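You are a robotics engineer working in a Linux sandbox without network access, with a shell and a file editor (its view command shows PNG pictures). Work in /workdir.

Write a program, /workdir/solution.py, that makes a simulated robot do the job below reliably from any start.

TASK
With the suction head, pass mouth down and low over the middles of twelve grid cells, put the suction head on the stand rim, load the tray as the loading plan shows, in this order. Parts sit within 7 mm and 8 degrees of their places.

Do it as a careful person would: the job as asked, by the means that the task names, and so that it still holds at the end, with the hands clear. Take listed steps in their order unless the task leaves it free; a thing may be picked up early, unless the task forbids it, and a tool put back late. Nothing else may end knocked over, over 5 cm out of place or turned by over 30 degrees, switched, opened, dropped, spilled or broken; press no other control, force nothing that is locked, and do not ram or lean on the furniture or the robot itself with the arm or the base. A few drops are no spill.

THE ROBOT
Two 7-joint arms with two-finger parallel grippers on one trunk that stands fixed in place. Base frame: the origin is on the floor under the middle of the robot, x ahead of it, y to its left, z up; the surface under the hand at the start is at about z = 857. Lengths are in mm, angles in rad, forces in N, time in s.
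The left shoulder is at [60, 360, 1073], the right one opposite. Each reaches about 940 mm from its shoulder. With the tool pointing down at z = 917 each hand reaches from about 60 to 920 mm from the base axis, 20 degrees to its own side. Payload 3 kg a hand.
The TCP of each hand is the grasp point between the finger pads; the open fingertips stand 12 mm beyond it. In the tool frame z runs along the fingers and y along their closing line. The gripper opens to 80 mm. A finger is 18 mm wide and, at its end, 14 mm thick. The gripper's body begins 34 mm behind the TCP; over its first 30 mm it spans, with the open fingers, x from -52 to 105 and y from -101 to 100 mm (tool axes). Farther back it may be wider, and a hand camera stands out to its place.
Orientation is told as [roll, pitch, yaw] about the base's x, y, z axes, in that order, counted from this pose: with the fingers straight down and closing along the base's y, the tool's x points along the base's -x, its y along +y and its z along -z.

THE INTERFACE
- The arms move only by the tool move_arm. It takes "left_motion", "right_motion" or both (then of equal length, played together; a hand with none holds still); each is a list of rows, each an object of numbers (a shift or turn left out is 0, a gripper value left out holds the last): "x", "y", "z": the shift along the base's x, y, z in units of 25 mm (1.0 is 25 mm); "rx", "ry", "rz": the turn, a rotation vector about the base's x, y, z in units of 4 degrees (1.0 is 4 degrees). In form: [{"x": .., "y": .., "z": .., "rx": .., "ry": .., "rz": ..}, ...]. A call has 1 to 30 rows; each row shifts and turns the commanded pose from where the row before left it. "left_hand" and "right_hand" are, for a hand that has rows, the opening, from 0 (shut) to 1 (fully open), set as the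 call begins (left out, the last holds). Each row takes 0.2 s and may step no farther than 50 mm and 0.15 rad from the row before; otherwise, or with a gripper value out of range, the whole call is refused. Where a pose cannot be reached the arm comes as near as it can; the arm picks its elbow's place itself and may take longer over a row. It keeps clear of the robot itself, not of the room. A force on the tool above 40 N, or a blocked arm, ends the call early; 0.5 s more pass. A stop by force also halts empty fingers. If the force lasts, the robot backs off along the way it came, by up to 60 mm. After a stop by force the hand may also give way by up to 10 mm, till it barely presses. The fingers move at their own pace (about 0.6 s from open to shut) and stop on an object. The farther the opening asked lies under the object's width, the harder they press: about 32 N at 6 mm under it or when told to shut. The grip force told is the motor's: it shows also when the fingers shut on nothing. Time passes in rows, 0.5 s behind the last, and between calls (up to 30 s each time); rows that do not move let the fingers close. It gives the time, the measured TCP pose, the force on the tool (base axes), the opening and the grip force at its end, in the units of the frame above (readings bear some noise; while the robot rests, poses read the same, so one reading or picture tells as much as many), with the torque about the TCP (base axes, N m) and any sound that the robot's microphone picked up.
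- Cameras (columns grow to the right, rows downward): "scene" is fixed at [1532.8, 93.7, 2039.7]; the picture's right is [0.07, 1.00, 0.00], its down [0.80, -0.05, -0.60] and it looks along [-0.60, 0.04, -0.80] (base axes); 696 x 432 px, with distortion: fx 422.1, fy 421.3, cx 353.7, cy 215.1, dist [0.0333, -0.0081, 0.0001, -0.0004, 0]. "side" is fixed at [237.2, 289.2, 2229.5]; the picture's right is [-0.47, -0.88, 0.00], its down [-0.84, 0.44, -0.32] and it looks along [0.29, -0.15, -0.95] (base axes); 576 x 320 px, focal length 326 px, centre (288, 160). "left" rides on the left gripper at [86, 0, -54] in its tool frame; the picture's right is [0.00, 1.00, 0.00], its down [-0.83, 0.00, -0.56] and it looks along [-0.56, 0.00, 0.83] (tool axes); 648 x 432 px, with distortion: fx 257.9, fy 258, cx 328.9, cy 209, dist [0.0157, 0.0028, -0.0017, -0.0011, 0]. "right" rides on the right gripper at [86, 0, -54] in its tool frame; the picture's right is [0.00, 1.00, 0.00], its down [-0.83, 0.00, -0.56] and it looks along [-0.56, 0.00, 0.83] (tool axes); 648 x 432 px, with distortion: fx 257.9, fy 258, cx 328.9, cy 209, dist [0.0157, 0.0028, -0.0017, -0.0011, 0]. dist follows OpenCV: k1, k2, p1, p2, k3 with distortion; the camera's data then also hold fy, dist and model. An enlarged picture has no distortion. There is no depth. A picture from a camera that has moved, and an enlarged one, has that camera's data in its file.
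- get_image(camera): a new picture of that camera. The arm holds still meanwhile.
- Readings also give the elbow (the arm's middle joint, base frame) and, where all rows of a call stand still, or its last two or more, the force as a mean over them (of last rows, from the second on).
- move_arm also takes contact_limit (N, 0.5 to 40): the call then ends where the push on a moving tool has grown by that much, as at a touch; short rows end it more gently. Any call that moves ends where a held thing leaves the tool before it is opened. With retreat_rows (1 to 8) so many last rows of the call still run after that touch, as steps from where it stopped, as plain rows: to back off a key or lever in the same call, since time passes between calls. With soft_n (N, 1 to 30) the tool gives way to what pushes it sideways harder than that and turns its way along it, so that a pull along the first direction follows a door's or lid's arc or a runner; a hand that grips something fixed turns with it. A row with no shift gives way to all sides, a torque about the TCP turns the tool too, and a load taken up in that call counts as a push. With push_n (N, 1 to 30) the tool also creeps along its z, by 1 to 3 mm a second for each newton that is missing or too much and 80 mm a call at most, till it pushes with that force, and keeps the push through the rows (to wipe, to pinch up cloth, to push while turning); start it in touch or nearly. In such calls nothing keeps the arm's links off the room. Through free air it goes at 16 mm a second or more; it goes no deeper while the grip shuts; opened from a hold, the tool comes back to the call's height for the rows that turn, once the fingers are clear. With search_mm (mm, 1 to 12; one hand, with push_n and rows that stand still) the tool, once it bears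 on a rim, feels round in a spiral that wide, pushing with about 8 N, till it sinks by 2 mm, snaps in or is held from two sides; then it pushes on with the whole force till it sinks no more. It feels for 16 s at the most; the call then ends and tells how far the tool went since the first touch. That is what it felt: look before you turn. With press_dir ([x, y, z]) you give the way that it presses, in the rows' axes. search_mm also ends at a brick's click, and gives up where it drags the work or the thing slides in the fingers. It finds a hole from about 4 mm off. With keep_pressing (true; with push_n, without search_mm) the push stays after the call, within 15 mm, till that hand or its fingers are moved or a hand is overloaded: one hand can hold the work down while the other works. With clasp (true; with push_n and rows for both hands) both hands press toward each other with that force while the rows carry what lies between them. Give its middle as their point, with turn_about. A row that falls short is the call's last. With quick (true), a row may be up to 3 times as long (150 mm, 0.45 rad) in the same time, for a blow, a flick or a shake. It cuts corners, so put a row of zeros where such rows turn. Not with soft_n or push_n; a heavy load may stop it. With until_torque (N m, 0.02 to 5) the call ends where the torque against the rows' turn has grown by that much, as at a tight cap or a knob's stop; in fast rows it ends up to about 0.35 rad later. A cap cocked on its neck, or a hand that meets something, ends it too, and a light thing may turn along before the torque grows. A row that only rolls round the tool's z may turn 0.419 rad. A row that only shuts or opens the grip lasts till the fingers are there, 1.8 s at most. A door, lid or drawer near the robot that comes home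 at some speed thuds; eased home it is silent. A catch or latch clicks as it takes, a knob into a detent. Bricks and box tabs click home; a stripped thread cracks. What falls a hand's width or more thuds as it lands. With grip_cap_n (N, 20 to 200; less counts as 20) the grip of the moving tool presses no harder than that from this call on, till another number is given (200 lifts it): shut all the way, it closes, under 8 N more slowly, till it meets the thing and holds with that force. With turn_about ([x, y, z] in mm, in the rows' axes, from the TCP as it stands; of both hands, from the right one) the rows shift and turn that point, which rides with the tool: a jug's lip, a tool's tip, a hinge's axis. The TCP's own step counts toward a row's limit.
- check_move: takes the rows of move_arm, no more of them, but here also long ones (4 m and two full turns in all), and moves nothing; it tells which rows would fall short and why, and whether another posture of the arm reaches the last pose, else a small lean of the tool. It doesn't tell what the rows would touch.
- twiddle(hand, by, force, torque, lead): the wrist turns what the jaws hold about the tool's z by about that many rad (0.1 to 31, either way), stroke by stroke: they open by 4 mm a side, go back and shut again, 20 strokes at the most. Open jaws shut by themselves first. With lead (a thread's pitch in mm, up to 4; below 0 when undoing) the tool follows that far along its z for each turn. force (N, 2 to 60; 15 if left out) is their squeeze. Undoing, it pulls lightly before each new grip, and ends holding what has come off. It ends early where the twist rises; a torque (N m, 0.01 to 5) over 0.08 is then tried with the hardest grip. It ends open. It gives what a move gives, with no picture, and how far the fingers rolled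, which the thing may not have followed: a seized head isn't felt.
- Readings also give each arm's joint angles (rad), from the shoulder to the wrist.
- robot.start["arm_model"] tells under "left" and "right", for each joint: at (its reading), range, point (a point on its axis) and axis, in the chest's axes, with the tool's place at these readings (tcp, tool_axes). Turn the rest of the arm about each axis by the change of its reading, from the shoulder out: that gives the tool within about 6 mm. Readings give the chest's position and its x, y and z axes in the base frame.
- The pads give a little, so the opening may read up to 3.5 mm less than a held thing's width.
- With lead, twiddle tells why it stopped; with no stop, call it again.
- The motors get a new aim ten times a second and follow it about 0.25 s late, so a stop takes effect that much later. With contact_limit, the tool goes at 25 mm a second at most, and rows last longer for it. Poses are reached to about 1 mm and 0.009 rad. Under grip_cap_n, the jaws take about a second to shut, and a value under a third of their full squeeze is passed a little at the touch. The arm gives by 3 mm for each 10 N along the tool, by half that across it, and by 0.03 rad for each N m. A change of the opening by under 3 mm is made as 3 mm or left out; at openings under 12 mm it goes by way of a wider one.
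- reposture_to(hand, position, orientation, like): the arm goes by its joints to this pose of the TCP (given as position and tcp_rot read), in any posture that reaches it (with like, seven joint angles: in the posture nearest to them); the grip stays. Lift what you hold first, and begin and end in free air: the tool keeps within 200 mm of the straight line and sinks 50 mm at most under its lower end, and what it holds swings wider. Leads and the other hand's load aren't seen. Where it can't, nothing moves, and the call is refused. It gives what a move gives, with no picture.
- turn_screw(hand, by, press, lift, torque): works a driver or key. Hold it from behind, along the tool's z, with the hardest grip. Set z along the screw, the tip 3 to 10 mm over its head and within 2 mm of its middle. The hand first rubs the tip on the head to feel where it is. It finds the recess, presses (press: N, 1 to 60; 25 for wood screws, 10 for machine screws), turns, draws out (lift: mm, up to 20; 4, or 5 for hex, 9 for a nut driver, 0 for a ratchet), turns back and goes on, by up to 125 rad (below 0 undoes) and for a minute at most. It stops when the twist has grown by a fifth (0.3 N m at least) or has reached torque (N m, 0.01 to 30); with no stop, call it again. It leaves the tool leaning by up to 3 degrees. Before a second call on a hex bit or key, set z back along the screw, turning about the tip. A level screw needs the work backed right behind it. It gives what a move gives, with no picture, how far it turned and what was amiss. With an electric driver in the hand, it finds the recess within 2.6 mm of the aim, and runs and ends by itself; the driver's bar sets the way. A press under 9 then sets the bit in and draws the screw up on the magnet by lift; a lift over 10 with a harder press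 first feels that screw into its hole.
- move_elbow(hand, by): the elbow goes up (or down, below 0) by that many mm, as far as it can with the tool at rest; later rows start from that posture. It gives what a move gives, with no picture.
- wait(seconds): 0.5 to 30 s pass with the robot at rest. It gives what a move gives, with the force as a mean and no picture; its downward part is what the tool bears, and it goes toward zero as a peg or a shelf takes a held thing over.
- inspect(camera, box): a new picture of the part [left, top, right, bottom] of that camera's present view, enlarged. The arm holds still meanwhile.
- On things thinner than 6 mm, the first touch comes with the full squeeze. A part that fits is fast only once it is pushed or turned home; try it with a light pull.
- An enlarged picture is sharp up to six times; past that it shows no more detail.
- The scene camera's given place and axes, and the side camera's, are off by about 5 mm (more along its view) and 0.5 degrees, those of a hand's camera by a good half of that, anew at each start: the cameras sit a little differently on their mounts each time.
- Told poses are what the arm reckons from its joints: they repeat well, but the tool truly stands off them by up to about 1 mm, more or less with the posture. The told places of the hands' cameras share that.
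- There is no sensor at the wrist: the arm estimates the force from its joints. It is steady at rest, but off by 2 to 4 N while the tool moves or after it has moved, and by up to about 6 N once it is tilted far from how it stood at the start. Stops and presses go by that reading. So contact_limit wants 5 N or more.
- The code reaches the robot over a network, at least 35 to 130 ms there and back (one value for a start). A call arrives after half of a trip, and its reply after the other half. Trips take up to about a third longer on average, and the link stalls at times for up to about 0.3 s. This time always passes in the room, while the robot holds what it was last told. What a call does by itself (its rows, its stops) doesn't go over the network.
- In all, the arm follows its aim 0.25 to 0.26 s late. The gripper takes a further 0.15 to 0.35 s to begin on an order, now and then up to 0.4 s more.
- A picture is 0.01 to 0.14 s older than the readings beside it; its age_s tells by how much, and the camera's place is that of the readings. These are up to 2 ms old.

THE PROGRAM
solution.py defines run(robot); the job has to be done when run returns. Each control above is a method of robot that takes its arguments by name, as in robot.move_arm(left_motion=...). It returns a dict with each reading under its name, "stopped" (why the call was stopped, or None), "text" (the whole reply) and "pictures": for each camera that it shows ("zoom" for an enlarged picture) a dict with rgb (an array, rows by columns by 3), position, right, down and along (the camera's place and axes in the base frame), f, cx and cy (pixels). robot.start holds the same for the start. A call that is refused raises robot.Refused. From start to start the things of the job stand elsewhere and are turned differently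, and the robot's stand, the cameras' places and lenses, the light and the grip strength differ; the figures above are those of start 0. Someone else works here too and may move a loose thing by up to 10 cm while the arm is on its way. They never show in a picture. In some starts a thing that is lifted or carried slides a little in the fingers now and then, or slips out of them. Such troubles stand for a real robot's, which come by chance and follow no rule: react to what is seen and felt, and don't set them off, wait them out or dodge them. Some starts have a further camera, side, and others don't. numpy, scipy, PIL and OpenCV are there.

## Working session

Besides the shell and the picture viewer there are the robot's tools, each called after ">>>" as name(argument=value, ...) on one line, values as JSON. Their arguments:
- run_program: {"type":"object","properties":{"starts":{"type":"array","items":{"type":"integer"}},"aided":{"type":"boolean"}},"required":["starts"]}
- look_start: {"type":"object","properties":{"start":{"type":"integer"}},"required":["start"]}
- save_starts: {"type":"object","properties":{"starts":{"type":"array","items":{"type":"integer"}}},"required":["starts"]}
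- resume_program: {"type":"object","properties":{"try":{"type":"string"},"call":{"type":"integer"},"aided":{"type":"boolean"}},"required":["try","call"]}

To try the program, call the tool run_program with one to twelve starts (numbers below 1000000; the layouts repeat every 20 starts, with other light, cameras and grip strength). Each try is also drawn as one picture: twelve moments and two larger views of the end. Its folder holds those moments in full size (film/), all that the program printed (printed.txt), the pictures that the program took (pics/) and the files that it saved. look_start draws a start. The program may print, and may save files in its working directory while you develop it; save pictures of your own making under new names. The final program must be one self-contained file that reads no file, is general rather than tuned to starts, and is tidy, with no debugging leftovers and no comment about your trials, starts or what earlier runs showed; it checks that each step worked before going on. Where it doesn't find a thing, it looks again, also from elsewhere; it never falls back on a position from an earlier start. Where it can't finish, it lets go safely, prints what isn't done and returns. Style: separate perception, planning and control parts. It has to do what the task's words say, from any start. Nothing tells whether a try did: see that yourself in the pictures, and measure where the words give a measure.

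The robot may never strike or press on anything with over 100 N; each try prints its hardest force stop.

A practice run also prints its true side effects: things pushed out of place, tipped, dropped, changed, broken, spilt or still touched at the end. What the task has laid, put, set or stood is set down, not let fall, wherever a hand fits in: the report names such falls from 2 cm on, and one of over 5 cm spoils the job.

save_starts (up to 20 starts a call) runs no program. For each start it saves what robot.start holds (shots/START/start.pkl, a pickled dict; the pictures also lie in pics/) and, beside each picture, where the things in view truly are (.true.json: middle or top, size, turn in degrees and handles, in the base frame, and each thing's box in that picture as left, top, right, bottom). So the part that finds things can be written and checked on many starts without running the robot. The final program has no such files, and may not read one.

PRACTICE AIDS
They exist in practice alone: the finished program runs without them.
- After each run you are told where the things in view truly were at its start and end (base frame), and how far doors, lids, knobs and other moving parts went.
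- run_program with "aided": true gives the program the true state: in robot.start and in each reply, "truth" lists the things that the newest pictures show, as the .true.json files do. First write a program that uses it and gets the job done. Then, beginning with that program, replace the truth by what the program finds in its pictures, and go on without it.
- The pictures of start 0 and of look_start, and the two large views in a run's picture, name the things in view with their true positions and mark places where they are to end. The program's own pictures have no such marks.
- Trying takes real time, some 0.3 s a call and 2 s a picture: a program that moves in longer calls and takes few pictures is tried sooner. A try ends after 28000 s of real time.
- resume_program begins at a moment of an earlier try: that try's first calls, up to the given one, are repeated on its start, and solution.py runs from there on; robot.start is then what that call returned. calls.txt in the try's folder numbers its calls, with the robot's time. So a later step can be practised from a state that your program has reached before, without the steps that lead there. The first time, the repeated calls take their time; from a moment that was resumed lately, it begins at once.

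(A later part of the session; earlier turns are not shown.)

```bash
cd /workdir && cmp solution.py solution_v6.py && echo same && python3 -m py_compile solution.py && echo compiles && wc -l solution.py && grep -n -i -E "open\(|pickle|truth|imwrite|\.save\(|np\.load|json" solution.py | head -20; sed -n 1,60p solution.py
```

```text
same
compiles
2042 solution.py
"""Sweeps a cell grid with a suction head, then loads the tray after its plan.

Lengths are in mm and angles in rad, in the robot's base frame unless said otherwise.
"""
from collections import Counter
from contextlib import suppress
from dataclasses import dataclass, replace
from itertools import product

import cv2
import numpy as np
from scipy import ndimage, sparse
from scipy.sparse.csgraph import dijkstra
from scipy.spatial.transform import Rotation

UP = np.array([0.0, 0.0, 1.0])


class Trouble(Exception):
    """A step could not be done."""


# =============================================================================
# Geometry
# =============================================================================

def vec(*values):
    return np.array(values, float)


def length(v):
    return np.linalg.norm(v, axis=-1)


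def unit(v):
    return v / np.maximum(length(v), 1e-9)[..., None]


def dot(a, b):
    return (a * b).sum(-1)


def turn(rotvec):
    return Rotation.from_rotvec(rotvec).as_matrix()


def level(azimuth):
    """The horizontal unit vector with this bearing."""
    return np.stack([np.cos(azimuth), np.sin(azimuth), np.zeros_like(azimuth)], -1)


def bearing(v):
    return np.arctan2(v[..., 1], v[..., 0])


def crosswise(axes):
    """Two unit vectors square to each axis and to each other."""
    first = unit(np.cross(axes, vec(0.62, 0.45, 0.64)))
    return first, np.cross(axes, first)
```

```bash
cd /workdir && grep -n -i -E "trial|earlier run|start [0-9]|debug|TODO|XXX|aided" solution.py | head; echo ---; grep -n "print(" solution.py; echo ---; tail -60 solution.py
```

```text
---
1916:            print(slip)
1921:            print(astray)
1929:            print(trouble)
2040:        print(f"stopped: {trouble}")
2042:    print("not done: " + "; ".join(job.undone()) if job.undone() else "done")
---
        arm = self.fetch(part, lambda arm, held: placing(arm, held).cost if 0.1 < hold_of(held) < 0.92 else BLOCKED)
        self.insert(arm, part, cell, placing(arm, arm.held).pose.azimuth)
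        if self.seated(arm, part, cell):
            self.loaded[cell] = part

    def next_move(self, tries):
        """The cell to fill next and the part for it; strays in the tray come first."""
        moves = [(not inside(self.tray.local(part.middle), WELL_AREA), tries[cell], -cell[0] - cell[1] / 4,
                  length(part.top - self.tray.seat(cell)) + 200 * tries[part], cell, part)
                 for cell, kind in self.plan.items() if cell not in self.loaded and tries[cell] < 10
                 for part in self.parts if part.kind == kind and part not in self.loaded.values()]
        return min(moves, key=lambda move: move[:4])[4:] if moves else None

    def audit(self):
        """Looks once more at all that has been put down, and takes back what is not in its place."""
        arm = self.nearest_arms(self.tray.world(vec(0, -65, 0)))[0]
        views = self.look_over(arm, (-260, 140, -300, 100), 250, 0)
        cells = {part: cell for cell, part in self.loaded.items()}

        def in_place(part, merit, fit):
            return merit > SURE and (self.seated(arm, fit, cells[part]) if part in cells else self.on_rim(arm, fit))

        for part in [part for part in self.parts if part in cells or part.shape is HEAD]:
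            if not (in_place(part, *remeasure(views, part)) or in_place(part, *self.examine(part))):
                self.forget(part)

    def work(self):
        self.survey()
        tries = Counter()
        for _ in range(4):
            self.find_missing([HEAD, BLANK, BUSH])
            for _ in range(8):
                heads = [part for part in self.parts if part.shape is HEAD]
                if heads and not self.head_rests:
                    self.attempt(self.sweep_and_rest, heads[-1])
            if self.head_rests:
                while move := self.next_move(tries):
                    cell, part = move
                    tries.update(move)
                    self.attempt(lambda part: self.load_cell(part, cell), part)
                self.audit()
            if not self.undone():
                return

    def undone(self):
        steps = [] if self.swept else [f"passing the suction head over {SWEEP_COUNT} cells"]
        steps += [] if self.head_rests else ["putting the suction head on the rim"]
        steps += [] if self.plan else ["loading the tray"]
        return steps + [f"{kind} in row {row + 1}, column {column + 1}"
                        for (row, column), kind in self.plan.items() if (row, column) not in self.loaded]


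def run(robot):
    job = Job(robot)
    try:
        job.work()
    except (Trouble, robot.Refused) as trouble:
        print(f"stopped: {trouble}")
    job.park_both()
    print("not done: " + "; ".join(job.undone()) if job.undone() else "done")
```

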